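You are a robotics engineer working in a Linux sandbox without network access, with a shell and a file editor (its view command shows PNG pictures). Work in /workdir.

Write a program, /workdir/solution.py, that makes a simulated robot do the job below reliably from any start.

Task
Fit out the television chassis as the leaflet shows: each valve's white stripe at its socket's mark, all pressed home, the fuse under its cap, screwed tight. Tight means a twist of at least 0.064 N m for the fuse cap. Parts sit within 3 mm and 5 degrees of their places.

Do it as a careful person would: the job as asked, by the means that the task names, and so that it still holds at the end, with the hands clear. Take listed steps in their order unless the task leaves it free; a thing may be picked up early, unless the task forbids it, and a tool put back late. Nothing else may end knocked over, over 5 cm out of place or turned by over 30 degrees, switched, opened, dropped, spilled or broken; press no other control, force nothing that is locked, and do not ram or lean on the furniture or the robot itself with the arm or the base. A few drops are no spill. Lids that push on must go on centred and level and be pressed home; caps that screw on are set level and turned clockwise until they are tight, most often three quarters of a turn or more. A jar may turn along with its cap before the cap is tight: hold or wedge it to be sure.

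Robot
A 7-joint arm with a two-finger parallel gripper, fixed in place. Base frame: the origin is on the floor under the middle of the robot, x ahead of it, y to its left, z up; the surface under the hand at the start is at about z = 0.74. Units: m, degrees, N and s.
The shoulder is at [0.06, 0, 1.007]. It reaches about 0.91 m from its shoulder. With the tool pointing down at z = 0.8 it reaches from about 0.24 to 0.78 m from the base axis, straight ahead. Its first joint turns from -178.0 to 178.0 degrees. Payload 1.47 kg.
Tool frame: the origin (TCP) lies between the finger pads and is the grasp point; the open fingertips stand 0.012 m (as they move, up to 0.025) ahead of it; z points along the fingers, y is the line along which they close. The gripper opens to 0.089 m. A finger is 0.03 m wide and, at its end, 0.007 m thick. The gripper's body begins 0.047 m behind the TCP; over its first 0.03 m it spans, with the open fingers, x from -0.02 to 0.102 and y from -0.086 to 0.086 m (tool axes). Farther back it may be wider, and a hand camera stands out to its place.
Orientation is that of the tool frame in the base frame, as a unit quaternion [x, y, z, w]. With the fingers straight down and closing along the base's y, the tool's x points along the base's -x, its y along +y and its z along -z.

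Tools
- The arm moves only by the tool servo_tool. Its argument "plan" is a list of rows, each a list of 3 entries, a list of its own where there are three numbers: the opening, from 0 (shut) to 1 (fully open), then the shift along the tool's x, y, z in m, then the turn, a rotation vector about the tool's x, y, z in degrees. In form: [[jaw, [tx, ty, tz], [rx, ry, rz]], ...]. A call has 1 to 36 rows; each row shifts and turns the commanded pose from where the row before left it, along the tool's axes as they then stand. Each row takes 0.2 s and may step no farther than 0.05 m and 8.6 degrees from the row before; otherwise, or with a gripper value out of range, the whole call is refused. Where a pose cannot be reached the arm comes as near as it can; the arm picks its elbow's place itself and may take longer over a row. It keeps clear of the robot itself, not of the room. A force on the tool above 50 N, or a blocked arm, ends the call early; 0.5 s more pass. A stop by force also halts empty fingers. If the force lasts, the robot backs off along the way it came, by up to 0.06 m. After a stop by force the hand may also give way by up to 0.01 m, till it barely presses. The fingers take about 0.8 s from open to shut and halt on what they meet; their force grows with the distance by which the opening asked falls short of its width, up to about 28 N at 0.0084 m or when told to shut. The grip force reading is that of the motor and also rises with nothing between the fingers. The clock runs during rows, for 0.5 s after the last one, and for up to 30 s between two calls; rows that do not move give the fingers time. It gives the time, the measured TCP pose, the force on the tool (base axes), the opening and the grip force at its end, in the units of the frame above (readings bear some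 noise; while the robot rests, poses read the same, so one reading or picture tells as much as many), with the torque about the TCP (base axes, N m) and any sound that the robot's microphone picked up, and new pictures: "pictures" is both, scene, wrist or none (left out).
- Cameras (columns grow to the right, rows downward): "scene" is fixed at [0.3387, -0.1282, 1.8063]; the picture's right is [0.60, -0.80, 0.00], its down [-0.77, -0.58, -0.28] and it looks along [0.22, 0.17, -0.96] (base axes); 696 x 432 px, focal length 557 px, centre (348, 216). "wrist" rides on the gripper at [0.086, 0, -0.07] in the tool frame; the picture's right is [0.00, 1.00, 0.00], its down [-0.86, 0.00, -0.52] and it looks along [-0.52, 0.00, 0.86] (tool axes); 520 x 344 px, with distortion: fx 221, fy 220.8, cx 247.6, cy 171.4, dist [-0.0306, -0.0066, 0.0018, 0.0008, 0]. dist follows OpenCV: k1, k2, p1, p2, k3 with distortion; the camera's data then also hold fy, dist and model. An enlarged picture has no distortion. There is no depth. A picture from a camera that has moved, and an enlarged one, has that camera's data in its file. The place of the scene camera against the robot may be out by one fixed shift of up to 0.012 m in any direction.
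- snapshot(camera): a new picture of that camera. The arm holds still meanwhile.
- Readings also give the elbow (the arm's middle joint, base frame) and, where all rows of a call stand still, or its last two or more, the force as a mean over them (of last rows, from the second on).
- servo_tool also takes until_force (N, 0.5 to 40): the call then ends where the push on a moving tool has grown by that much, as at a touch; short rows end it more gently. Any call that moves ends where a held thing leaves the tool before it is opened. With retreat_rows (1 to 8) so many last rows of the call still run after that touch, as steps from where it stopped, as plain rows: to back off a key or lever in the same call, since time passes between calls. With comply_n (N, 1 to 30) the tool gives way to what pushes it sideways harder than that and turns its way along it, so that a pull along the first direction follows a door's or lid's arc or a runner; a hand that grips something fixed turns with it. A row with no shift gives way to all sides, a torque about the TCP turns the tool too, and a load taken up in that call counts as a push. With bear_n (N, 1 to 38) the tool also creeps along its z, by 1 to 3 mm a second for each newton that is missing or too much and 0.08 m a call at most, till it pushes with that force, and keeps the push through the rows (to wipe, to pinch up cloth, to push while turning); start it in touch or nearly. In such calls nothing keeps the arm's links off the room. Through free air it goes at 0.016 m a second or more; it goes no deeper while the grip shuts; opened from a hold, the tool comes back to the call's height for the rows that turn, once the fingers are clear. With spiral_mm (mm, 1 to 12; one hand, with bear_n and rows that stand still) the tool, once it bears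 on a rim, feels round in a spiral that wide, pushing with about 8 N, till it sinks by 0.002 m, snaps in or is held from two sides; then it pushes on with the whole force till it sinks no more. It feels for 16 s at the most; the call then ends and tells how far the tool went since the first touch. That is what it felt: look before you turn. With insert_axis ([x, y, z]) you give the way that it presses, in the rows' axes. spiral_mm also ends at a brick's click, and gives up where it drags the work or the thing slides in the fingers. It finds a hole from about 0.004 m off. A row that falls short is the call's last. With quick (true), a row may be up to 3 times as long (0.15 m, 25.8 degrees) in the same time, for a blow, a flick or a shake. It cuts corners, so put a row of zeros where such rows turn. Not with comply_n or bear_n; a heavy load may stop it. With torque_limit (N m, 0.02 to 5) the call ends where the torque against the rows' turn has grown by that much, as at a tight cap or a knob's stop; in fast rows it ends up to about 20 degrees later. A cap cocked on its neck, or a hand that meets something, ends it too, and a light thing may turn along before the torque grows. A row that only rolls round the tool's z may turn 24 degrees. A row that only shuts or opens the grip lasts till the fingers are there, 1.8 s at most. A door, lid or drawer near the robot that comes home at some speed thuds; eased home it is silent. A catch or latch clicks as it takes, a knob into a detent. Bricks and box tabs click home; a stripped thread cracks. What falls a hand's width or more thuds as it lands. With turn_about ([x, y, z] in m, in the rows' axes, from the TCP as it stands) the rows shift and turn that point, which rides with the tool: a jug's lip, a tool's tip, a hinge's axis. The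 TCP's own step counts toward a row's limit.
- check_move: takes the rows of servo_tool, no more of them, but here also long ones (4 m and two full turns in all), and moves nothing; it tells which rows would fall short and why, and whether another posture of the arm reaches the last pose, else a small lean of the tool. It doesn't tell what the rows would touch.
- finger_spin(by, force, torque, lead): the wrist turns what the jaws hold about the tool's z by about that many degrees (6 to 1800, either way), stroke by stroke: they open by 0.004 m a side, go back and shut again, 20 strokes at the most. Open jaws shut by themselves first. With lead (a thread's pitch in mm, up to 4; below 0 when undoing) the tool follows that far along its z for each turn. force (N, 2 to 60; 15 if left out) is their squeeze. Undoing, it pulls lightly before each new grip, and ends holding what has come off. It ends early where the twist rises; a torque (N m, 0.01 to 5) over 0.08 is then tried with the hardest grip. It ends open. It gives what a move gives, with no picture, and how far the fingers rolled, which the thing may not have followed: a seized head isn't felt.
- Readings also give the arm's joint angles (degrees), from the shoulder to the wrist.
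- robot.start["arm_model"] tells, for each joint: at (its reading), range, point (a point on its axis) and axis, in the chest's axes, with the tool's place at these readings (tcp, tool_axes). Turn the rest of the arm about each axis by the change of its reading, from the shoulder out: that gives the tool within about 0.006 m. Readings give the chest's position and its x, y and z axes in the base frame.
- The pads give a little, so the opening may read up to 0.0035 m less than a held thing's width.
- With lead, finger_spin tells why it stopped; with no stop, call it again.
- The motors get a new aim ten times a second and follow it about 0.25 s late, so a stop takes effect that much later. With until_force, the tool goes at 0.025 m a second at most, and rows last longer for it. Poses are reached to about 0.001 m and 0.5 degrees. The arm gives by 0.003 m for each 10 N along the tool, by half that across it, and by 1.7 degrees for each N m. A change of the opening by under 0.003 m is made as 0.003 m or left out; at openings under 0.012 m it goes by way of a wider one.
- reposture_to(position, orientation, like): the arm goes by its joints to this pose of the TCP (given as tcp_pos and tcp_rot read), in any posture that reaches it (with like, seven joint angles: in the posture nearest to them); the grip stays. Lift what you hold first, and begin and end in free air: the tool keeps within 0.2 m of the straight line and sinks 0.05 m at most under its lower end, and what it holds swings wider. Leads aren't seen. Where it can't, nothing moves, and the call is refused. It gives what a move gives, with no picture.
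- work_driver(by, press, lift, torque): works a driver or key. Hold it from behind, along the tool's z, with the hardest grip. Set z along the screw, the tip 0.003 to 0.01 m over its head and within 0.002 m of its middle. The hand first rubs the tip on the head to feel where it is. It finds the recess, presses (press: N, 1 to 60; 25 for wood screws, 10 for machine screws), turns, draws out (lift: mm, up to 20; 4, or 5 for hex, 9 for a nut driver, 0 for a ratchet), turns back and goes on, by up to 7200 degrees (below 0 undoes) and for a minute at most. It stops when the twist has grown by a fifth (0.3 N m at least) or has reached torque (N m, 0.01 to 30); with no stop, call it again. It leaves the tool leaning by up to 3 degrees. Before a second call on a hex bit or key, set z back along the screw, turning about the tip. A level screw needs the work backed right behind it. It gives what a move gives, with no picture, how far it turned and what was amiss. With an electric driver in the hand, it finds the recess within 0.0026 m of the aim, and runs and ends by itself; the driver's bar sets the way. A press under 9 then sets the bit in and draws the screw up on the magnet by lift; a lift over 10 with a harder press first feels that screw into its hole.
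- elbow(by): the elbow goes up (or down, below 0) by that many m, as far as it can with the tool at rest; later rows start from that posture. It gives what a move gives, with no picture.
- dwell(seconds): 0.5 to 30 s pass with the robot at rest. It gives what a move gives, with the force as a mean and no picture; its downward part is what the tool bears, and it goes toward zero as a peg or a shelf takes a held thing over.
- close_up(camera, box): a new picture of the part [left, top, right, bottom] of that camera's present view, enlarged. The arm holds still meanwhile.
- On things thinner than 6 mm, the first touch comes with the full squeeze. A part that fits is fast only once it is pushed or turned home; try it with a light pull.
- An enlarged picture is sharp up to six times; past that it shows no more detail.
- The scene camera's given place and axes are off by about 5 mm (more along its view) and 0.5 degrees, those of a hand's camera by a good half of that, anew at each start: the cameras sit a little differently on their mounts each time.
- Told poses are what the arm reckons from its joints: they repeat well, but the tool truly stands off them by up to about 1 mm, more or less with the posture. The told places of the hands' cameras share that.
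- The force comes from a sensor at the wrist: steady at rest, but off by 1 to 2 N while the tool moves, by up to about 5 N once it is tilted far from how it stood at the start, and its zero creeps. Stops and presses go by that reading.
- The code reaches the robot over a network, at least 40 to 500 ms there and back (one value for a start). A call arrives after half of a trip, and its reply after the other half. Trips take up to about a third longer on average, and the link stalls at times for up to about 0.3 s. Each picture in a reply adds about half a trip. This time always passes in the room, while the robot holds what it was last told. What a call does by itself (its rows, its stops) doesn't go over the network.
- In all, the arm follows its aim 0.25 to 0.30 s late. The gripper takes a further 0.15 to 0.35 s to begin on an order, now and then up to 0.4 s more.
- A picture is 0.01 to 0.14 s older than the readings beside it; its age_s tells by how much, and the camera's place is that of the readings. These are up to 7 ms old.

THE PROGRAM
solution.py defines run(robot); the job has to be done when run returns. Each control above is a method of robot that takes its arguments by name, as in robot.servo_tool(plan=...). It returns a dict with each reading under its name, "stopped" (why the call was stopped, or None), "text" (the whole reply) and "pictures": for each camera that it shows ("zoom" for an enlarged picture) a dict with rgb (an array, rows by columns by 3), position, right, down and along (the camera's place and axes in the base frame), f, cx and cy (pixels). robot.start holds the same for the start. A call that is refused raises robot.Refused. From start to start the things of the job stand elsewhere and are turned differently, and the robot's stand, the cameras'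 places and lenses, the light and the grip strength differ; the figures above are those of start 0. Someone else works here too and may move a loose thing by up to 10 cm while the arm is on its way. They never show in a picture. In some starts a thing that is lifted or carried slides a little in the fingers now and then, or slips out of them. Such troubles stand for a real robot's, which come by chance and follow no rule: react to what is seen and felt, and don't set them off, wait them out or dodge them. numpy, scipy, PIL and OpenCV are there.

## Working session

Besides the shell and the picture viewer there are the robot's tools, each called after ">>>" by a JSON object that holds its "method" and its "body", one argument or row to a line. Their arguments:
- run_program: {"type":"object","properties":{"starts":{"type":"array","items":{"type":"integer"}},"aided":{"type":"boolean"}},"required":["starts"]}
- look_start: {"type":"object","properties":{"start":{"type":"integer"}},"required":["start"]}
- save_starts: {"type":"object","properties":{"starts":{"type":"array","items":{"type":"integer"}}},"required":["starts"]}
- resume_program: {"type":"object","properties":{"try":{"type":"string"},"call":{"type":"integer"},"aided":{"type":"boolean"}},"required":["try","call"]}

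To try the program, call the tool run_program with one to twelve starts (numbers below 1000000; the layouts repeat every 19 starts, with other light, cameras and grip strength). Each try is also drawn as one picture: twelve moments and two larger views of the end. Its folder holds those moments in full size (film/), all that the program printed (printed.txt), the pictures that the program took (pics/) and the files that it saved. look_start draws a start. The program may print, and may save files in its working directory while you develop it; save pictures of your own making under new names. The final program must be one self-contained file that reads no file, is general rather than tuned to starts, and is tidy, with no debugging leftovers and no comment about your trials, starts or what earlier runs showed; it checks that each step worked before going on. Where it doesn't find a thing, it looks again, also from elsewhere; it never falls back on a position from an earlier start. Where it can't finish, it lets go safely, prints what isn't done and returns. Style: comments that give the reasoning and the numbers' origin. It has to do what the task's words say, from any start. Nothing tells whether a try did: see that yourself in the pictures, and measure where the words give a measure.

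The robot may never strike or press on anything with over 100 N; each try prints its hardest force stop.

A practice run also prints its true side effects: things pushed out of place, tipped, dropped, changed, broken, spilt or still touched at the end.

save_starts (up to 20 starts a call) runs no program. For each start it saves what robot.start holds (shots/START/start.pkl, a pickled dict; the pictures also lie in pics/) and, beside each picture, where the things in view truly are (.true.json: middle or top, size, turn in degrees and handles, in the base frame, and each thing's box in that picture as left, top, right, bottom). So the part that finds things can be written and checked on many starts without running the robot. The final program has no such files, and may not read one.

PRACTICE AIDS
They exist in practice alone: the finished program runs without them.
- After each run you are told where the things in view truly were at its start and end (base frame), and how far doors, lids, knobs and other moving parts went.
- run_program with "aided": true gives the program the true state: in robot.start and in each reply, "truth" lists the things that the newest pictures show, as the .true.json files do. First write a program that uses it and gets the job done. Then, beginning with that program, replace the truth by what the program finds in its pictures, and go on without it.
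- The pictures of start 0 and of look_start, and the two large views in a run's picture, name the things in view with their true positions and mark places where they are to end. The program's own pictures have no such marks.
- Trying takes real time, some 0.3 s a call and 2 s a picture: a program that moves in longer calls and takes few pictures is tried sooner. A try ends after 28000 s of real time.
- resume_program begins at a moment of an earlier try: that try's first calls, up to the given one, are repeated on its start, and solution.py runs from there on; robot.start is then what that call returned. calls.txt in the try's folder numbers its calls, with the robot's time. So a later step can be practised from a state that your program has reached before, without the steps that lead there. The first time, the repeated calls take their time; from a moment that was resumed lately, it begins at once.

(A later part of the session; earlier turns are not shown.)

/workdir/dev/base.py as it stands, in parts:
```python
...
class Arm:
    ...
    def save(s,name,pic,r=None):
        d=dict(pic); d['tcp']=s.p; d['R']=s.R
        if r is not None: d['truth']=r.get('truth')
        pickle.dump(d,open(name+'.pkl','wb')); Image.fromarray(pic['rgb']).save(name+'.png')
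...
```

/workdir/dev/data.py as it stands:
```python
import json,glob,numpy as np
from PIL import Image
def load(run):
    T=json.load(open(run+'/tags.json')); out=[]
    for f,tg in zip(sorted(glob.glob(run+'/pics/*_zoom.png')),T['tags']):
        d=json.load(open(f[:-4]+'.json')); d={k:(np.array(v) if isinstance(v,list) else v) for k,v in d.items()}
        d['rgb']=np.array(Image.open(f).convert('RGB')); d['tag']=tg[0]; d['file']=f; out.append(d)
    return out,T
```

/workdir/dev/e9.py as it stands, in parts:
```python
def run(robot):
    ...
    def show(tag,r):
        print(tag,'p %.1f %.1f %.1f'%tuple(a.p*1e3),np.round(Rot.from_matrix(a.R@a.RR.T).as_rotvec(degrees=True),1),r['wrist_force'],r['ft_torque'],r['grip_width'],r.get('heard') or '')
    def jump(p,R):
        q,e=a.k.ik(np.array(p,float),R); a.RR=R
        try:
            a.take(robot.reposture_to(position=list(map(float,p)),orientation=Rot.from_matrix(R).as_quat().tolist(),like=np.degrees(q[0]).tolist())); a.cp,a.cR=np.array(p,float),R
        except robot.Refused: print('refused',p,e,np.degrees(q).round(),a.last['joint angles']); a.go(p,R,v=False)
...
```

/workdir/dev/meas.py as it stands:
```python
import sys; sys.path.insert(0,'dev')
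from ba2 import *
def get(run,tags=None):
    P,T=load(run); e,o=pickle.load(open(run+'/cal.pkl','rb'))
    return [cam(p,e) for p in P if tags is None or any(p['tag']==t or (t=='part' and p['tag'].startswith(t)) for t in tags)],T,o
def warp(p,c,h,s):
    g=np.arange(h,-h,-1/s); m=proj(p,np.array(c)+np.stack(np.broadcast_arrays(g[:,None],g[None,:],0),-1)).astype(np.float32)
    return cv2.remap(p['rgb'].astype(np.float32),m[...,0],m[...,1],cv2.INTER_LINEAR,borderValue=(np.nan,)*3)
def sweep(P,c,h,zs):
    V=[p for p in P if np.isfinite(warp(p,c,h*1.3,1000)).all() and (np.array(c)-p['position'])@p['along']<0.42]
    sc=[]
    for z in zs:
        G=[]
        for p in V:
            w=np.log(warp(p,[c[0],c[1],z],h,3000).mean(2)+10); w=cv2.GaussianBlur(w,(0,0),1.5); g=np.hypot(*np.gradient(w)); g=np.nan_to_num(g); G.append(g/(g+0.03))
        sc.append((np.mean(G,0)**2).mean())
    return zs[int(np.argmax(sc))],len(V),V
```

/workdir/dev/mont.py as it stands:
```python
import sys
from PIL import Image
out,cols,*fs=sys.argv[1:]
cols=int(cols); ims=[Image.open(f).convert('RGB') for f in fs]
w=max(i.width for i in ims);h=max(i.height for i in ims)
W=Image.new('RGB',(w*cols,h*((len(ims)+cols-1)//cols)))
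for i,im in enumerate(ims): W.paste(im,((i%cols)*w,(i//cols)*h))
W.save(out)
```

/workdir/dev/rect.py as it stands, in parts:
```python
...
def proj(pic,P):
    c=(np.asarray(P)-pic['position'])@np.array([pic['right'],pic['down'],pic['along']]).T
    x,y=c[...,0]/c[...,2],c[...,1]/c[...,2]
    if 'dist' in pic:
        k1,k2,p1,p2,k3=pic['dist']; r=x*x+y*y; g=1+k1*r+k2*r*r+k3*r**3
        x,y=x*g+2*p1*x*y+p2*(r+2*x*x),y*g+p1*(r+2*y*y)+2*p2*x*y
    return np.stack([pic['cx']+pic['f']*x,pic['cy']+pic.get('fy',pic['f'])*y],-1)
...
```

```bash
cd /workdir; head -42 runs/014_start1/printed.txt; head -22 runs/014_start16/printed.txt;  python3 dev/mont.py dev/m.png 3 runs/014_start1/v{0,4,8}.png runs/014_start16/{fat,top}.png
```

```text
== v0
grip p 496.0 310.1 797.9 [0.  0.  0.2] [0.0, -0.3, 0.1] [0.02, 0.02, 0.01] 0.0288 
over p 563.7 -67.2 847.3 [0.1 0.  0.2] [0.1, 0.2, 0.0] [-0.02, 0.01, 0.01] 0.0288 
  s p 563.6 -67.1 846.0 [0.1 0.  0.2] [-0.1, 0.1, -0.2] [-0.01, -0.02, 0.01] 0.0288 
  s p 563.4 -67.2 844.8 [0.1 0.  0.2] [0.2, -0.1, -0.1] [0.01, 0.03, 0.01] 0.0288 
  s p 563.6 -66.8 843.9 [ 0.1  0.  -0.3] [0.2, 0.5, 0.4] [0.0, -0.02, 0.0] 0.0288 
  s p 563.7 -66.7 843.1 [-0.1  0.   0. ] [-0.1, 0.2, 1.7] [0.03, -0.01, 0.01] 0.0288 
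  s p 563.5 -66.6 842.4 [-0.2 -0.2  0. ] [1.3, 0.0, 2.8] [-0.01, -0.06, 0.0] 0.0288 
  s p 563.6 -66.6 842.3 [-0.2 -0.2  0. ] [0.5, 0.0, 5.5] [0.01, -0.01, 0.0] 0.0288 
  s p 564.1 -66.7 841.8 [-0.2 -0.2  0. ] [1.4, 0.1, 7.3] [-0.02, -0.05, 0.0] 0.0288 
  s p 564.4 -67.3 839.6 [ 0.3 -0.3 -0.1] [2.1, -0.2, 5.2] [-0.01, -0.07, 0.01] 0.0288 
  s p 564.7 -66.9 839.5 [-0.1  0.2 -0.1] [2.5, -0.3, 6.7] [0.01, -0.09, 0.01] 0.0288 
  s p 564.8 -66.7 838.6 [-0.1  0.3 -0.1] [0.2, 0.1, 8.7] [0.02, 0.05, 0.01] 0.0288 
  s p 564.4 -67.0 838.4 [ 0.3 -0.2  0.3] [0.4, -0.7, 10.0] [-0.02, 0.0, 0.0] 0.0288 
  s p 564.1 -66.6 837.7 [ 0.1 -0.3  0. ] [1.1, 0.2, 12.9] [0.0, -0.02, 0.0] 0.0288 
  s p 564.1 -66.6 837.4 [ 0.1 -0.2  0. ] [0.2, 0.2, 14.8] [0.02, 0.04, 0.01] 0.0288 
  s p 564.2 -66.2 837.3 [-0.3 -0.1  0. ] [0.8, -0.3, 15.8] [-0.01, 0.01, 0.01] 0.0288 
  s p 564.4 -66.7 836.7 [ 0.  -0.2  0. ] [1.4, -0.1, 17.9] [-0.02, 0.0, 0.01] 0.0288 
  s p 564.3 -66.9 832.8 [0. 0. 0.] [3.7, -0.4, 13.8] [0.02, -0.14, -0.01] 0.0288 snap
  s p 564.4 -66.9 832.8 [0.  0.2 0. ] [0.4, 0.1, 16.5] [0.0, -0.1, 0.01] 0.0288 
  s p 564.3 -66.8 832.8 [0.  0.1 0. ] [0.9, -1.2, 19.3] [0.02, 0.04, 0.03] 0.0288 
  s p 564.3 -66.9 832.8 [0.  0.1 0. ] [-1.1, 0.4, 23.0] [0.01, 0.07, 0.01] 0.0288 
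  s p 564.1 -66.8 832.7 [ 0.  -0.5  0. ] [1.4, 0.1, 24.5] [0.03, 0.05, 0.0] 0.0288 
  s p 564.1 -66.8 832.7 [ 0.  -0.5  0. ] [0.4, 0.1, 26.2] [0.06, 0.06, 0.0] 0.0288 
  s p 564.2 -66.9 832.7 [ 0.  -0.3  0. ] [0.6, 0.0, 29.0] [0.03, -0.04, 0.01] 0.0288 
 off p 564.4 -66.9 832.7 [0. 0. 0.] [-2.2, 0.5, 3.9] [0.0, 0.03, 0.01] 0.0288 
open p 564.2 -66.9 832.6 [ 0.  -0.1  0. ] [0.0, -0.3, 0.2] [0.04, 0.0, 0.01] 0.0408 
refused [ 0.39671789 -0.067       0.95932203] [1.01598947e-15] [[ -5. -54.   0. 180.  47.   5. -50.]] [-7.3, 7.6, -0.2, 108.9, 0.1, 63.2, -7.6]
== v4
grip p 495.8 380.1 797.9 [ 0.1  0.1 -0.1] [-0.1, 0.1, 0.2] [0.0, 0.0, 0.01] 0.0288 
over p 564.1 -0.6 847.9 [ 0.  -0.2 -0.3] [0.0, -0.3, -0.1] [0.04, -0.01, 0.0] 0.0288 
  s p 564.0 -0.6 846.7 [ 0.  -0.2 -0.3] [0.0, -0.1, -0.2] [0.03, -0.01, 0.01] 0.0288 
  s p 564.0 -0.7 845.5 [ 0.  -0.2  0.2] [0.1, 0.0, -0.1] [0.0, 0.0, 0.01] 0.0288 
  s p 564.4 -1.1 844.4 [0.1 0.3 0.2] [0.1, -0.1, -0.1] [0.02, 0.0, 0.01] 0.0288 
  s p 563.8 -1.0 842.8 [ 0.  -0.3 -0.3] [1.0, -0.3, 1.3] [-0.01, -0.01, 0.0] 0.0288 
  s p 563.5 -0.8 841.7 [-0.   0.1  0.2] [1.2, -0.6, 2.9] [0.0, -0.04, 0.01] 0.0288 
  s p 563.7 -0.7 841.5 [0.  0.  0.2] [1.0, -0.3, 5.2] [-0.02, -0.03, 0.02] 0.0288 
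  s p 563.6 -1.1 839.7 [ 0.  -0.5 -0.2] [2.9, 0.3, 4.2] [0.05, -0.14, 0.01] 0.0288 
  s p 564.3 -0.7 838.7 [-0.4  0.3 -0. ] [1.2, -0.3, 6.2] [0.03, -0.03, 0.02] 0.0288 
  s p 564.0 -1.1 838.3 [ 0.2 -0.1 -0. ] [0.2, 0.4, 8.1] [0.01, -0.02, 0.0] 0.0288 
  s p 563.8 -1.0 838.2 [ 0.1 -0.3 -0.2] [1.5, -0.7, 9.2] [-0.02, -0.06, 0.01] 0.0288 
  s p 564.1 -0.9 837.7 [ 0.1 -0.3 -0.2] [0.5, -0.8, 11.8] [-0.02, -0.02, 0.01] 0.0288 
== fat
grip p 688.0 330.2 812.3 [-0.1  0.1 -0.2] [0.1, -0.3, -0.1] [0.06, 0.02, -0.01] 0.0376 
over p 631.8 34.9 861.6 [-0.1  0.1 -0.2] [0.1, -0.2, -0.7] [0.03, 0.0, -0.01] 0.0376 
  s p 631.8 35.0 860.4 [-0.1  0.1 -0.2] [0.1, -0.2, -0.5] [0.04, 0.02, -0.01] 0.0376 
  s p 631.8 34.9 859.2 [-0.1  0.1 -0.2] [-0.1, 0.1, -0.4] [0.0, 0.0, -0.01] 0.0376 
  s p 631.9 34.9 858.4 [ 0.3 -0.3  0.3] [0.2, -0.1, 0.2] [0.05, -0.02, 0.0] 0.0376 
  s p 632.1 35.5 857.8 [-0.1 -0.   0.3] [0.6, 0.7, 1.0] [0.03, 0.04, -0.01] 0.0376 
  s p 631.8 35.3 856.3 [-0.1 -0.1 -0.3] [0.6, -0.6, 2.7] [-0.03, -0.02, -0.01] 0.0376 
  s p 631.6 35.2 856.3 [-0.  -0.4 -0.2] [1.0, -0.3, 4.3] [0.03, -0.03, -0.01] 0.0376 
  s p 632.1 35.2 856.1 [ 0.  -0.1 -0.2] [1.0, -0.1, 6.8] [0.02, -0.04, -0.01] 0.0376 
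  s p 632.2 35.2 856.0 [-0.1 -0.1  0.3] [2.2, 0.1, 7.5] [0.02, -0.09, -0.01] 0.0376 
  s p 632.4 35.1 853.7 [-0.1 -0.1  0.3] [2.4, 0.0, 7.1] [0.03, -0.17, 0.0] 0.0376 
  s p 632.8 34.7 853.5 [ 0.2  0.2 -0.3] [2.1, 0.4, 8.3] [0.02, -0.11, -0.01] 0.0376 
  s p 632.9 34.7 853.2 [ 0.2  0.3 -0.3] [1.2, 0.1, 9.8] [0.05, -0.03, 0.0] 0.0376 
  s p 632.6 35.3 852.4 [-0.   0.1  0.2] [0.1, 0.2, 12.1] [0.05, 0.07, 0.0] 0.0376 
  s p 632.3 35.3 852.2 [-0.1 -0.1  0.2] [0.8, 0.1, 13.0] [0.02, -0.02, 0.0] 0.0376 
  s p 632.2 35.3 851.5 [-0.1 -0.1  0.2] [-0.2, -0.2, 15.7] [0.05, 0.03, 0.0] 0.0376 
  s p 631.8 34.9 851.2 [ 0.2 -0.5 -0.3] [1.6, 0.3, 16.3] [-0.04, -0.08, 0.0] 0.0376 
  s p 632.0 34.9 851.1 [ 0.2 -0.3  0.2] [1.2, 0.4, 18.1] [0.01, -0.01, 0.0] 0.0376 
  s p 632.3 35.3 847.2 [-0.1  0.1 -0.3] [3.1, 0.4, 15.2] [0.05, -0.1, 0.02] 0.0376 snap
  s p 632.3 35.2 847.2 [ 0.  0. -0.] [1.5, 0.2, 17.4] [-0.09, 0.0, -0.07] 0.0376 
  s p 632.2 35.2 847.2 [0.  0.  0.1] [1.5, -0.3, 20.1] [-0.12, 0.06, -0.03] 0.0376 
```

View /workdir/dev/m.png

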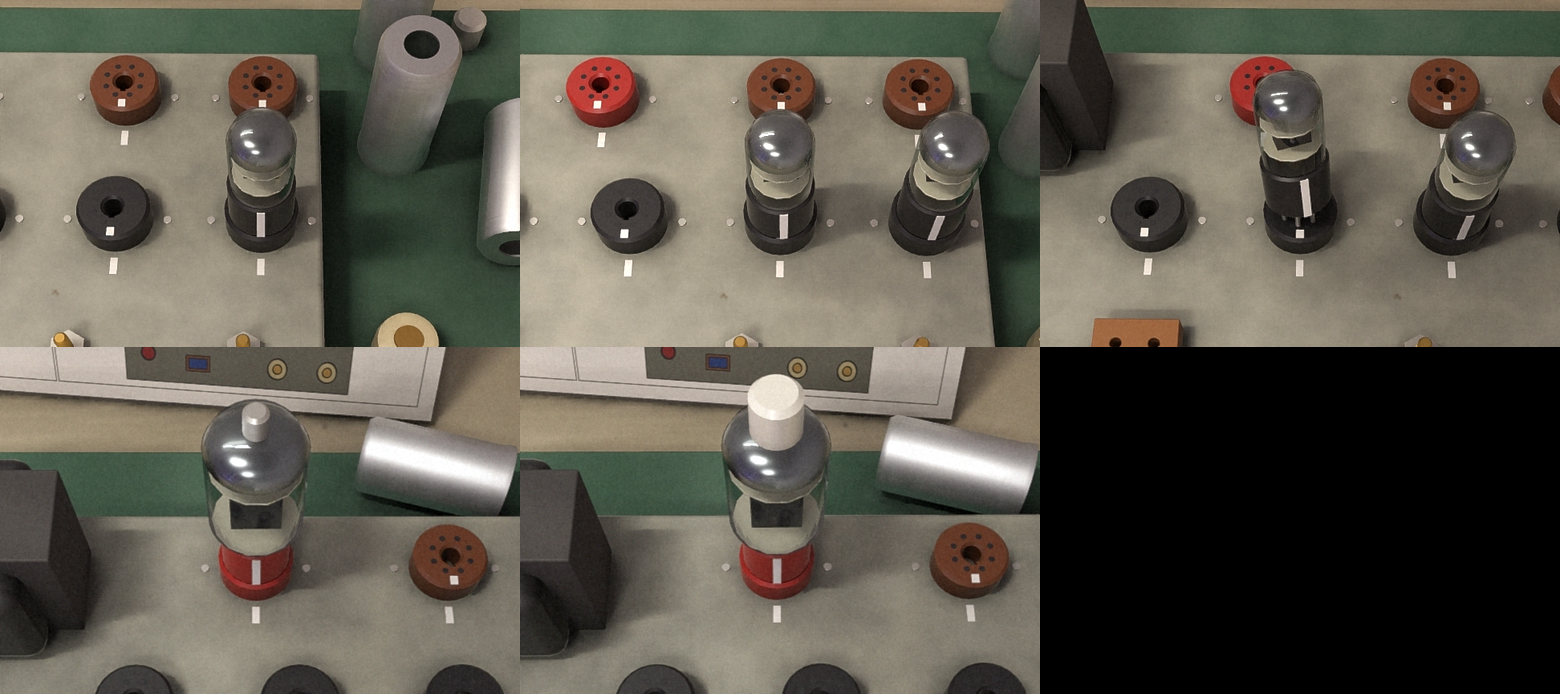

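```bash
cd /workdir
cat > /tmp/c.py <<'E'
import sys; sys.path.insert(0,'dev')
from meas import *
import glob
np.set_printoptions(suppress=True,linewidth=170,precision=2)
rng=np.random.default_rng(0)
def box(x0,x1,y0,y1,z,n=300): return np.c_[rng.uniform(x0,x1,n),rng.uniform(y0,y1,n),np.full(n,z)]
def ring(x,y,z,r): t=rng.uniform(0,6.28,100); return np.c_[x+r*np.cos(t),y+r*np.sin(t),z+0*t]
M={'chassis':box(.52,.545,-.08,.24,.786),'mat':np.r_[box(.458,.468,-.28,.27,.748),box(.48,.72,-.28,-.1,.748)],'table':np.r_[box(.33,.44,-.4,.5,.74),box(.45,.8,.5,.6,.74),box(.45,.75,-.45,-.35,.74)],'wood':box(.47,.71,.335,.355,.762),'block':box(.64,.67,-.28,-.24,.762),
'red':ring(.632,.085,.797,.013),'brown':ring(.632,-.067,.797,.013),'black':ring(.564,-.067,.797,.013)}
for run in sorted(glob.glob('runs/00[78]*')):
    P,T,o=get(run,['survey']); out={}
    for k,X in M.items():
        C=[]
        for p in P:
            m=proj(p,X+o).astype(np.float32)[None]; c=cv2.remap(cv2.GaussianBlur(p['rgb'].astype(np.float32),(0,0),1),m[...,0],m[...,1],cv2.INTER_LINEAR,borderValue=(np.nan,)*3)[0]; C.append(c[np.isfinite(c[:,0])])
        C=np.log(np.concatenate(C)+8); f=np.c_[C[:,0]-C[:,1],C[:,2]-C[:,1],C.mean(1)]
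        out[k]=np.median(f,0),1.48*np.median(abs(f-np.median(f,0)),0)
    ref=out['chassis'][0]
    print(run[5:],ref,out['chassis'][1])
    print('   ',*[f'{k}{out[k][0]-ref}' for k in list(M)[1:]]); print('   sd',*[f'{k}{out[k][1]}' for k in list(M)[1:4]])
E
python3 /tmp/c.py
```

```text
007_start0 [-0.02 -0.1   4.82] [0.   0.01 0.21]
    mat[-0.26 -0.09 -0.62] table[ 0.07 -0.07  0.07] wood[ 0.2  -0.21 -0.06] block[ 0.21 -0.22 -0.44] red[ 0.77  0.03 -0.4 ] brown[ 0.38 -0.13 -0.64] black[ 0.01  0.08 -0.8 ]
   sd mat[0.04 0.02 0.21] table[0.01 0.02 0.34] wood[0.03 0.04 0.18]
007_start3 [ 0.05 -0.17  4.94] [0.01 0.02 0.17]
    mat[-0.26 -0.1  -0.64] table[ 0.06 -0.07  0.09] wood[ 0.19 -0.21  0.  ] block[ 0.23 -0.23 -0.37] red[ 0.75  0.03 -0.37] brown[ 0.37 -0.12 -0.58] black[ 0.01  0.08 -0.69]
   sd mat[0.03 0.02 0.22] table[0.02 0.02 0.32] wood[0.03 0.04 0.12]
008_start12 [ 0.   -0.14  4.89] [0.01 0.02 0.18]
    mat[-0.25 -0.09 -0.68] table[ 0.06 -0.07 -0.03] wood[ 0.19 -0.21 -0.07] block[ 0.22 -0.23 -0.38] red[ 0.75  0.02 -0.44] brown[ 0.35 -0.13 -0.69] black[ 0.01  0.07 -0.87]
   sd mat[0.06 0.03 0.25] table[0.02 0.02 0.32] wood[0.04 0.05 0.21]
008_start14 [ 0.01 -0.08  4.72] [0.01 0.01 0.18]
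    mat[-0.26 -0.1  -0.66] table[ 0.07 -0.08  0.13] wood[ 0.2  -0.22 -0.01] block[ 0.22 -0.24 -0.33] red[ 0.77  0.03 -0.36] brown[ 0.4  -0.15 -0.63] black[ 0.01  0.08 -0.83]
   sd mat[0.04 0.02 0.28] table[0.01 0.01 0.39] wood[0.03 0.05 0.24]
008_start2 [ 0.   -0.08  4.8 ] [0.01 0.01 0.17]
    mat[-0.26 -0.09 -0.7 ] table[ 0.06 -0.07  0.06] wood[ 0.2  -0.22  0.01] block[ 0.22 -0.23 -0.42] red[ 0.86  0.03 -0.44] brown[ 0.37 -0.13 -0.69] black[ 0.01  0.09 -0.93]
   sd mat[0.06 0.03 0.37] table[0.02 0.01 0.33] wood[0.03 0.05 0.13]
008_start7 [-0.02 -0.09  4.7 ] [0.01 0.01 0.22]
    mat[-0.26 -0.09 -0.67] table[ 0.07 -0.08  0.03] wood[ 0.2  -0.21 -0.04] block[ 0.22 -0.23 -0.34] red[ 0.77  0.03 -0.41] brown[ 0.38 -0.14 -0.63] black[ 0.01  0.08 -0.78]
   sd mat[0.05 0.03 0.23] table[0.01 0.01 0.32] wood[0.03 0.04 0.23]
008_start8 [ 0.05 -0.15  4.75] [0.01 0.01 0.2 ]
    mat[-0.25 -0.09 -0.71] table[ 0.06 -0.07  0.06] wood[ 0.19 -0.22 -0.  ] block[ 0.22 -0.23 -0.37] red[ 0.86  0.03 -0.5 ] brown[ 0.39 -0.14 -0.68] black[ 0.01  0.08 -0.87]
   sd mat[0.05 0.03 0.28] table[0.02 0.02 0.28] wood[0.03 0.05 0.15]
008_start9 [ 0.02 -0.05  4.79] [0.01 0.01 0.21]
    mat[-0.26 -0.09 -0.66] table[ 0.07 -0.08  0.05] wood[ 0.2  -0.21 -0.01] block[ 0.22 -0.24 -0.31] red[ 0.77  0.03 -0.39] brown[ 0.36 -0.12 -0.53] black[ 0.01  0.08 -0.69]
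   sd mat[0.04 0.02 0.22] table[0.01 0.01 0.35] wood[0.03 0.05 0.18]
```

```bash
cd /workdir; cat > /tmp/c.py <<'E'
import sys; sys.path.insert(0,'dev')
from meas import *
from PIL import Image
rows=[]
for run,ref,idx in (('runs/007_start3',(.05,-.17),(8,15,12)),('runs/008_start14',(.01,-.08),(8,15,19))):
    P,T,o=get(run,['survey']); r1=[];r2=[]
    for i in idx:
        im=P[i]['rgb'][:340]; C=np.log(cv2.GaussianBlur(im.astype(np.float32),(0,0),1)+4)
        a=C[...,0]-C[...,1]-ref[0]; b=C[...,2]-C[...,1]-ref[1]
        r1.append(im); r2.append(np.clip(128+np.stack([a*700,-(a+b)*500,b*700],-1),0,255).astype(np.uint8))
    rows+=[np.hstack(r1),np.hstack(r2)]
Image.fromarray(np.vstack(rows)).save('dev/m.png')
E
python3 /tmp/c.py
```

```text
(no output)
```

View /workdir/dev/m.png

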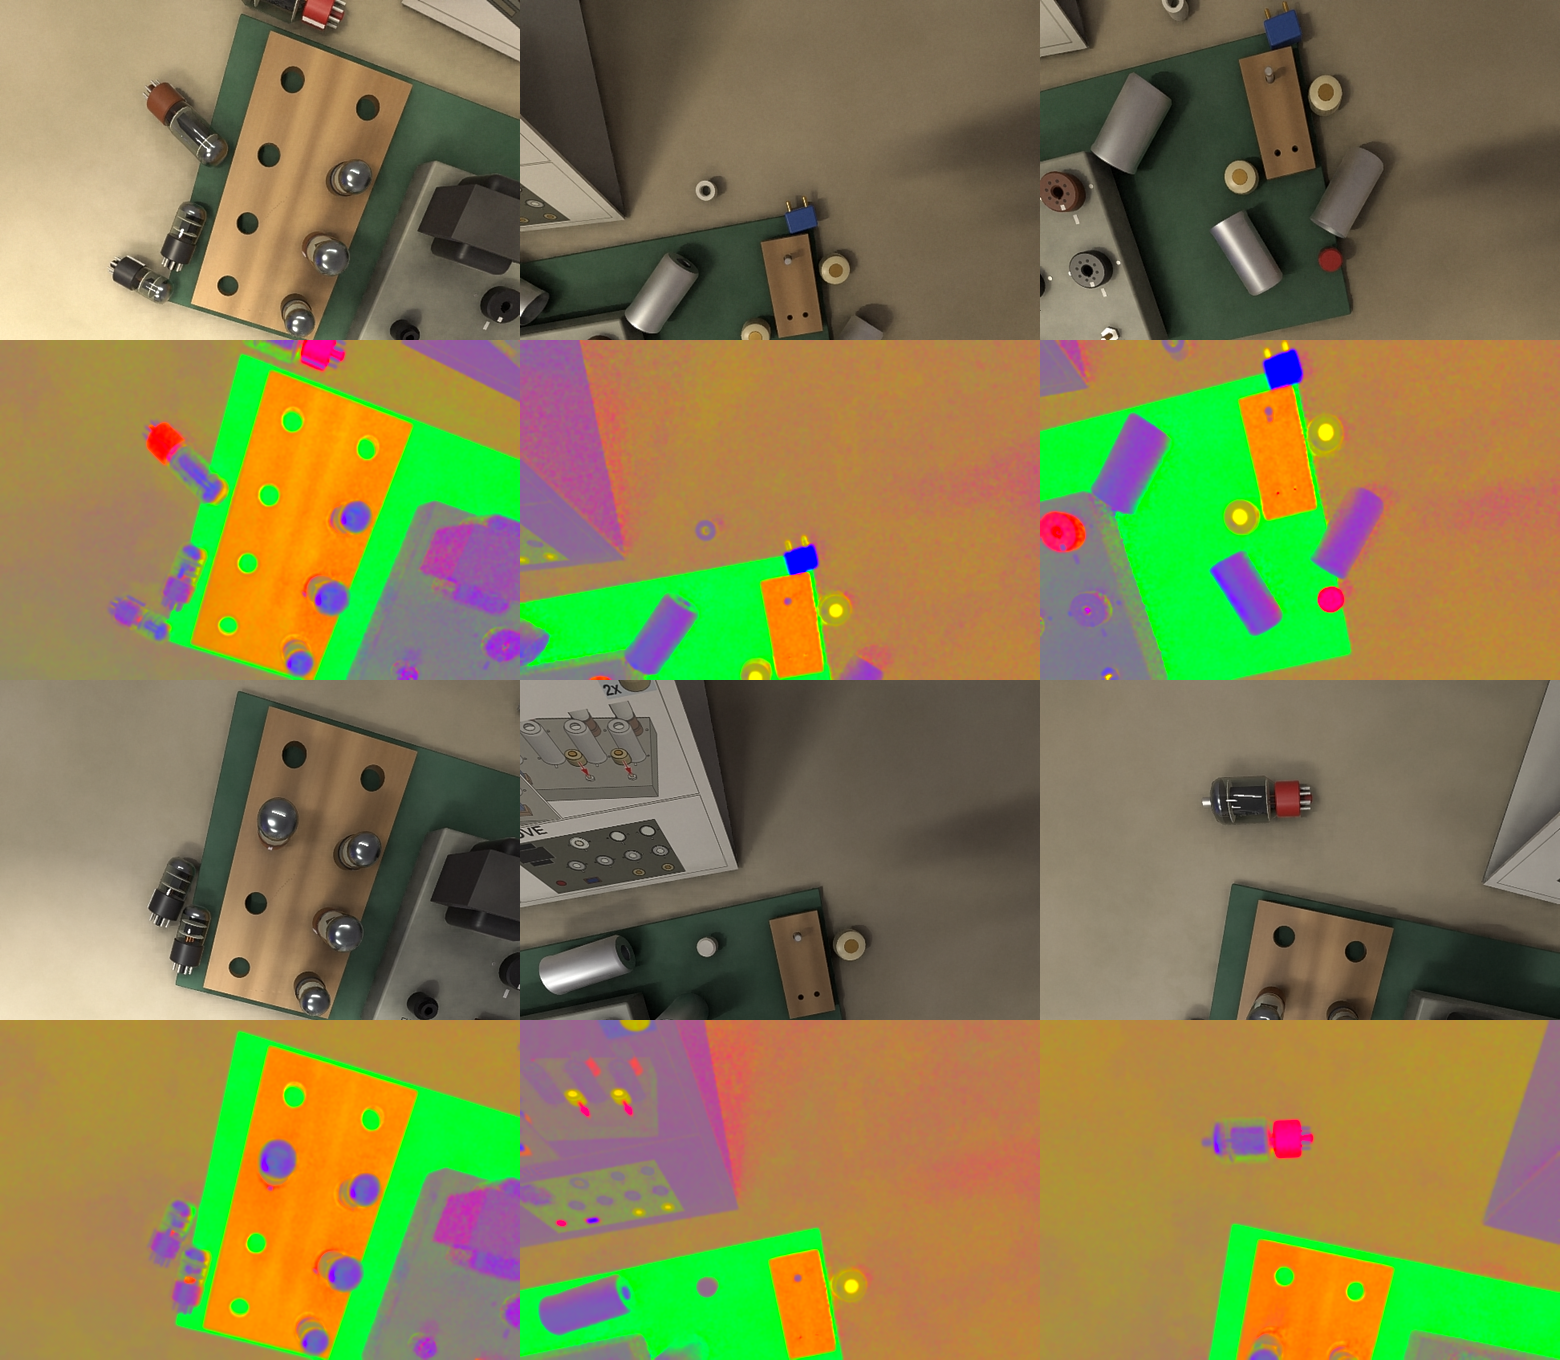

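```bash
cd /workdir; cat > /tmp/c.py <<'E'
import sys; sys.path.insert(0,'dev')
from meas import *
from PIL import Image
P,T,o=get('runs/008_start7',['part'])
names=[x['name'] for x in T['things']]; print(list(enumerate(names)))
def pick(name,k,j): 
    i=[i for i,n in enumerate(names) if n==name][k]; return [p for p in P if p['tag']==f'part{i}'][j]['rgb']
L=[pick('short valve',0,0),pick('fat valve',0,0),pick('tall valve',1,1),pick('screening can',0,1),pick('screening can',0,2),pick('valve top cap',0,2),pick('voltage selector',0,1),pick('fuse cap',0,2),pick('round knob',0,1)]
L=[cv2.resize(x,(520,344)) for x in L]
Image.fromarray(np.vstack([np.hstack(L[i:i+3]) for i in (0,3,6)])).save('dev/m.png')
E
python3 /tmp/c.py
```

```text
[(0, 'short valve'), (1, 'fat valve'), (2, 'short valve'), (3, 'tall valve'), (4, 'short valve'), (5, 'tall valve'), (6, 'short valve'), (7, 'screening can'), (8, 'screening can'), (9, 'round knob'), (10, 'screening can'), (11, 'screening can'), (12, 'valve top cap'), (13, 'round knob'), (14, 'voltage selector'), (15, 'cartridge fuse'), (16, 'fuse cap')]
```

View /workdir/dev/m.png

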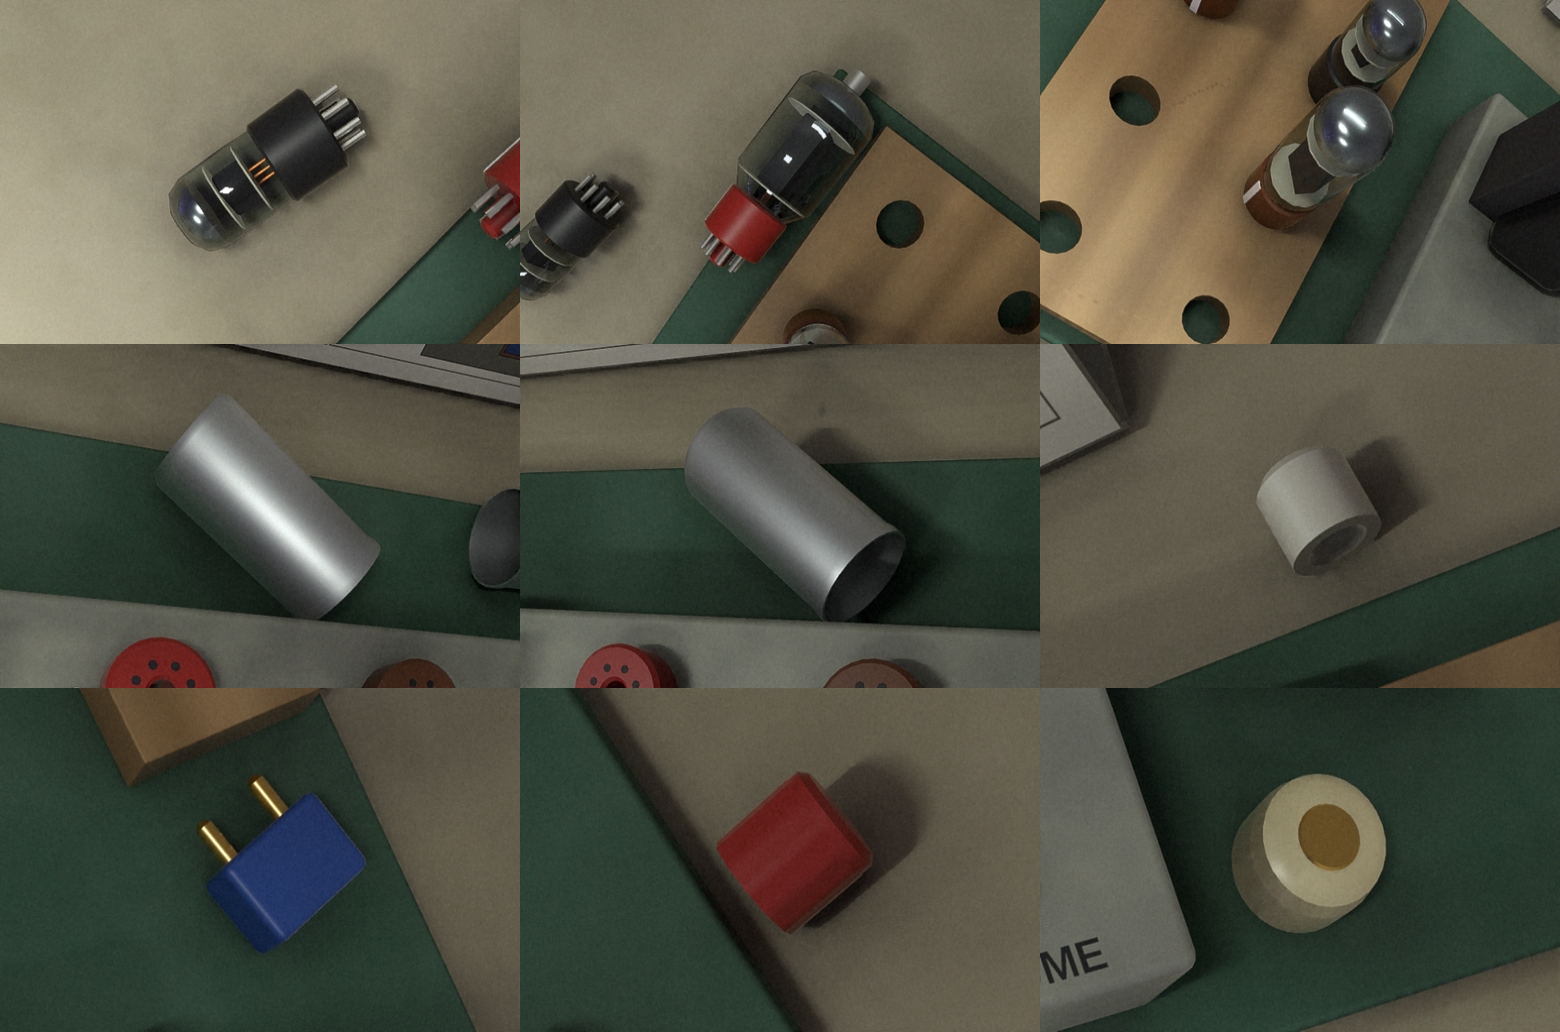

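```bash
mkdir -p /workdir/src && cd /workdir && cat > src/10_head.py <<'E'
"""Fit out the television chassis in the order of its leaflet.

The program keeps a model of the bench: every fixture and part is a rigid shape with a pose.
Poses come from the wrist camera alone, by fitting the shapes' edges to several pictures.
Grasps and paths are checked against that model. Each part is looked at, picked up, looked at
in the hand, pressed home by force readings, and looked at again. A part that cannot go
straight to its place is first set down in a better pose.

Lengths are in metres and angles in degrees, except in the shape tables, which are in mm.
"""
import itertools

import cv2
import numpy as np
from scipy.spatial.transform import Rotation

MM = 1e-3
X, Y, Z = np.eye(3)


class Trouble(Exception):
    """A step did not work. The caller lets go safely, looks again and tries anew."""


# ---------------------------------------------------------------------------------------------
# Geometry
# ---------------------------------------------------------------------------------------------

def norm(v):
    return np.linalg.norm(v, axis=-1)


def unit(v):
    v = np.asarray(v, float)
    return v / np.maximum(norm(v), 1e-12)[..., None]


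def dot(a, b):
    return np.einsum("...i,...i->...", a, b)


def cross(a, b):
    """Like np.cross, but several times faster on small arrays."""
    a, b = np.asarray(a), np.asarray(b)
    return a[..., [1, 2, 0]] * b[..., [2, 0, 1]] - a[..., [2, 0, 1]] * b[..., [1, 2, 0]]


def rotation(vector):
    """Rotation matrices of rotation vectors (radians)."""
    vector = np.asarray(vector, float)
    return Rotation.from_rotvec(vector.reshape(-1, 3)).as_matrix().reshape(vector.shape + (3,))


def rotation_vector(R):
    return Rotation.from_matrix(R.reshape(-1, 3, 3)).as_rotvec().reshape(R.shape[:-1])


def turn(axis, degrees):
    return rotation(np.radians(degrees)[..., None] * axis)


def swing(a, b):
    """The shortest rotation that takes the direction a to b."""
    return rotation(unit(cross(a, b)) * np.radians(angle(a, b))[..., None])


def angle(a, b):
    return np.degrees(np.arccos(np.clip(dot(unit(a), unit(b)), -1, 1)))


def azimuth(v):
    return np.degrees(np.arctan2(v[..., 1], v[..., 0]))


def heading(degrees):
    return turn(Z, degrees)[..., 0]


def wrap(degrees):
    return (degrees + 180) % 360 - 180


def grid(*axes):
    """All combinations of the values, one to a row."""
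    return np.stack(np.meshgrid(*axes, indexing="ij"), -1).reshape(-1, len(axes))


def pose(R, p):
    """4 x 4 poses from rotations and positions; batches broadcast."""
    R, p = np.asarray(R), np.asarray(p)
    T = np.zeros(np.broadcast_shapes(R.shape[:-2], p.shape[:-1]) + (4, 4))
    T[..., :3, :3], T[..., :3, 3], T[..., 3, 3] = R, p, 1
    return T


def shift(p):
    return pose(np.eye(3), p)


def inverse(T):
    R = np.swapaxes(T[..., :3, :3], -1, -2)
    return pose(R, -(R @ T[..., :3, 3:])[..., 0])


def apply(T, points):
    """Points (n, 3) under poses (..., 4, 4), giving (..., n, 3)."""
    return np.atleast_2d(points) @ np.swapaxes(T[..., :3, :3], -1, -2) + T[..., None, :3, 3]


def nudge(T, move, spin, about):
    """The pose T turned by the rotation vector spin about a point, then moved."""
    R = rotation(spin)
    return pose(R, about + move - R @ about) @ T


class Solids:
    """A set of boxes and cylinders; each is a pose, three half sizes and a flag for round."""

    def __init__(self, poses, half, round_):
        self.poses = np.reshape(poses, (-1, 4, 4))
        self.half = np.reshape(half, (-1, 3))
        self.round = np.asarray(round_, bool)

    @staticmethod
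    def join(sets):
        return Solids(*(np.concatenate(column) for column in
                        zip(*((s.poses, s.half, s.round) for s in sets))))

    def placed(self, T):
        return Solids(T @ self.poses, self.half, self.round)

    def only(self, keep):
        return Solids(self.poses[keep], self.half[keep], self.round[keep])

    def distances(self, points):
        """Signed distance of each point (n, 3) from each solid, as (solids, n)."""
        local = np.abs(apply(inverse(self.poses), points))
        over = local - self.half[:, None]
        over[self.round, :, :2] = (np.hypot(local[self.round, :, 0], local[self.round, :, 1])
                                   - self.half[self.round, :1])[..., None] * [1, 0] - [0, 1]
        outside = np.maximum(over, 0)
        deepest = np.maximum(np.maximum(over[..., 0], over[..., 1]), over[..., 2])
        return np.sqrt(dot(outside, outside)) + np.minimum(deepest, 0)

    def near(self, points, radius):
        return self.only(self.distances(points).min(1) < radius)

    def hide(self, points, eye):
        """Which points a solid hides from the eye. Solids are shrunk by 1 mm so that they do
        not hide their own faces, and one that holds the point (glass) is looked through."""
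        if not len(points) or not len(self.half):
            return np.zeros(len(points), bool)
        half = np.maximum(self.half - MM, 0.2 * MM)[:, None]
        back = inverse(self.poses)
        start = apply(back, points)
        ray = apply(back, eye) - start + 1e-12
        ends = (-half - start) / ray, (half - start) / ray
        enter, leave = np.minimum(*ends).max(-1), np.maximum(*ends).min(-1)
        a, b = dot(ray[..., :2], ray[..., :2]), dot(ray[..., :2], start[..., :2])
        c = dot(start[..., :2], start[..., :2]) - half[..., 0] ** 2
        root = np.sqrt(np.maximum(b * b - a * c, 0))
        enter = np.where(self.round[:, None], np.maximum(enter, (-b - root) / a), enter)
        leave = np.where(self.round[:, None], np.minimum(leave, (-b + root) / a), leave)
        return ((0 < enter) & (enter < leave) & (enter < 1)).any(0)

    def top(self, points, floor):
        """Height of the highest upright solid over each point, or floor where there is none."""
        local = np.abs(apply(inverse(self.poses), points))
        over = (local[..., :2] <= self.half[:, None, :2]).all(-1)
        return np.where(over, (self.poses[:, 2, 3] + self.half[:, 2])[:, None], floor).max(0)


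E
cat > src/20_model.py <<'E'
# ---------------------------------------------------------------------------------------------
# The kit: colours and shapes
# ---------------------------------------------------------------------------------------------

# Mean and spread of log(red / green), log(blue / green) and log brightness, measured in
# pictures against the chassis's grey and the light nearby, so that cast and shadows drop out.
COLOURS = {
    "table": ((0.075, -0.085, 0.05), (0.02, 0.025, 0.15)),
    "mat": ((-0.29, -0.10, -0.70), (0.06, 0.04, 0.25)),
    "wood": ((0.22, -0.24, -0.10), (0.04, 0.05, 0.25)),
    "chassis": ((0.0, 0.0, 0.0), (0.015, 0.02, 0.15)),
    "paper": ((0.04, 0.06, 0.30), (0.025, 0.03, 0.40)),
    "metal": ((0.02, 0.08, 0.0), (0.04, 0.04, 0.50)),
    "glass": ((0.0, 0.05, -0.8), (0.06, 0.07, 0.60)),
    "black": ((0.02, 0.08, -1.0), (0.04, 0.05, 0.40)),
    "brown": ((0.42, -0.15, -0.6), (0.10, 0.06, 0.40)),
    "red": ((0.85, 0.03, -0.4), (0.20, 0.08, 0.40)),
    "blue": ((-0.40, 0.60, -0.4), (0.20, 0.20, 0.50)),
    "cream": ((0.07, -0.17, 0.30), (0.04, 0.05, 0.35)),
    "gold": ((0.25, -0.60, 0.0), (0.08, 0.20, 0.40)),
    "white": ((0.03, 0.03, 0.35), (0.03, 0.03, 0.35)),
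    "hole": ((0.0, 0.03, -0.9), (0.15, 0.10, 0.50)),
}
COLOUR_NAMES = list(COLOURS)
GROUNDS = 4  # the first four colours are what parts lie on


class Shape:
    """A rigid shape as the camera and the planner need it. Built in mm, kept in m.

    edges:  point, tangent, the normals of the two faces that meet there, and whether the edge
            is sharp (seen whenever one face is) or smooth (seen only as part of the outline)
    paint:  point, normal, area and colour of patches of the surface
    solids: boxes and cylinders that enclose it
    """
    FACETS = 32  # round things as 32-gons are true to 0.1 mm

    def __init__(self, spacing=4):
        self.spacing = spacing
        self.edges, self.paint = np.zeros((0, 13)), np.zeros((0, 8))
        self.solids = Solids([], [], [])

    def add_edges(self, points, tangent, face, other_face, sharp):
        columns = np.broadcast_arrays(points * MM, tangent, face, other_face)
        rows = np.concatenate(columns, -1).reshape(-1, 12)
        self.edges = np.r_[self.edges, np.c_[rows, np.full(len(rows), sharp)]]

    def add_paint(self, points, normal, area, colour):
        rows = np.concatenate(np.broadcast_arrays(points * MM, normal), -1).reshape(-1, 6)
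        extra = [area / len(rows), COLOUR_NAMES.index(colour)]
        self.paint = np.r_[self.paint, np.c_[rows, np.tile(extra, (len(rows), 1))]]

    def between(self, a, b, spacing):
        count = max(1, round(float(norm(np.subtract(b, a))) / spacing))
        return np.linspace(a, b, 2 * count + 1)[1::2]

    def solid(self, low, high, round_=False):
        low, high = np.array(low) * MM, np.array(high) * MM
        self.solids = Solids.join([self.solids,
                                   Solids(shift((low + high) / 2), (high - low) / 2, [round_])])
        return self

    def rod(self, radius, bottom, top, at=(0, 0)):
        return self.solid((at[0] - radius, at[1] - radius, bottom),
                          (at[0] + radius, at[1] + radius, top), True)

    def lathe(self, *profile, at=(0, 0)):
        """A surface of revolution. The profile runs outward and upward; each entry is radius,
        height, whether that ring is sharp, and the colour from there to the next ring."""
        def revolve(r, z, count, phase=0.0):
            return heading((np.arange(count) + phase) * 360 / count) * r + z * Z

        centre = np.array([*at, 0])
        rings = np.array([entry[:2] for entry in profile], float)
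        slopes = unit(np.diff(rings, axis=0))
        normals = np.c_[slopes[:, 1], -slopes[:, 0]]
        for k, (r, z, sharp, colour) in enumerate(profile):
            count = int(np.clip(2 * np.pi * r / 2.5, 12, self.FACETS))
            if r > 0 and sharp is not None:
                sides = normals[max(k - 1, 0)], normals[min(k, len(normals) - 1)]
                self.add_edges(centre + revolve(r, z, count), cross(Z, revolve(1, 0, count)),
                               revolve(*sides[0], count), revolve(*sides[1], count), sharp)
            if k == len(normals):
                break
            length = norm(rings[k + 1] - rings[k])
            if abs(slopes[k, 1]) > 0.3 and length > 2.5:
                for r, z in self.between(rings[k], rings[k + 1], self.spacing):
                    self.add_edges(centre + revolve(r, z, self.FACETS),
                                   revolve(*slopes[k], self.FACETS),
                                   revolve(*normals[k], self.FACETS, -0.5),
                                   revolve(*normals[k], self.FACETS, 0.5), False)
            if colour:
                bands = self.between(rings[k], rings[k + 1], 2 * self.spacing)
                for n, (r, z) in enumerate(bands):
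                    count = 10 if r > 6 else 5
                    self.add_paint(centre + revolve(r, z, count, n / 2),
                                   revolve(*normals[k], count, n / 2),
                                   2 * np.pi * r * length / len(bands), colour)
        return self

    def ring(self, radius, height, at=(0, 0)):
        """A circle drawn on a face that looks up."""
        return self.lathe((radius, height, True, None), (0, height, None, None), at=at)

    def label(self, low, high, height):
        """A rectangle drawn on a face that looks up."""
        corners = [np.array([x, y, height]) for x, y in
                   (low, (high[0], low[1]), high, (low[0], high[1]))]
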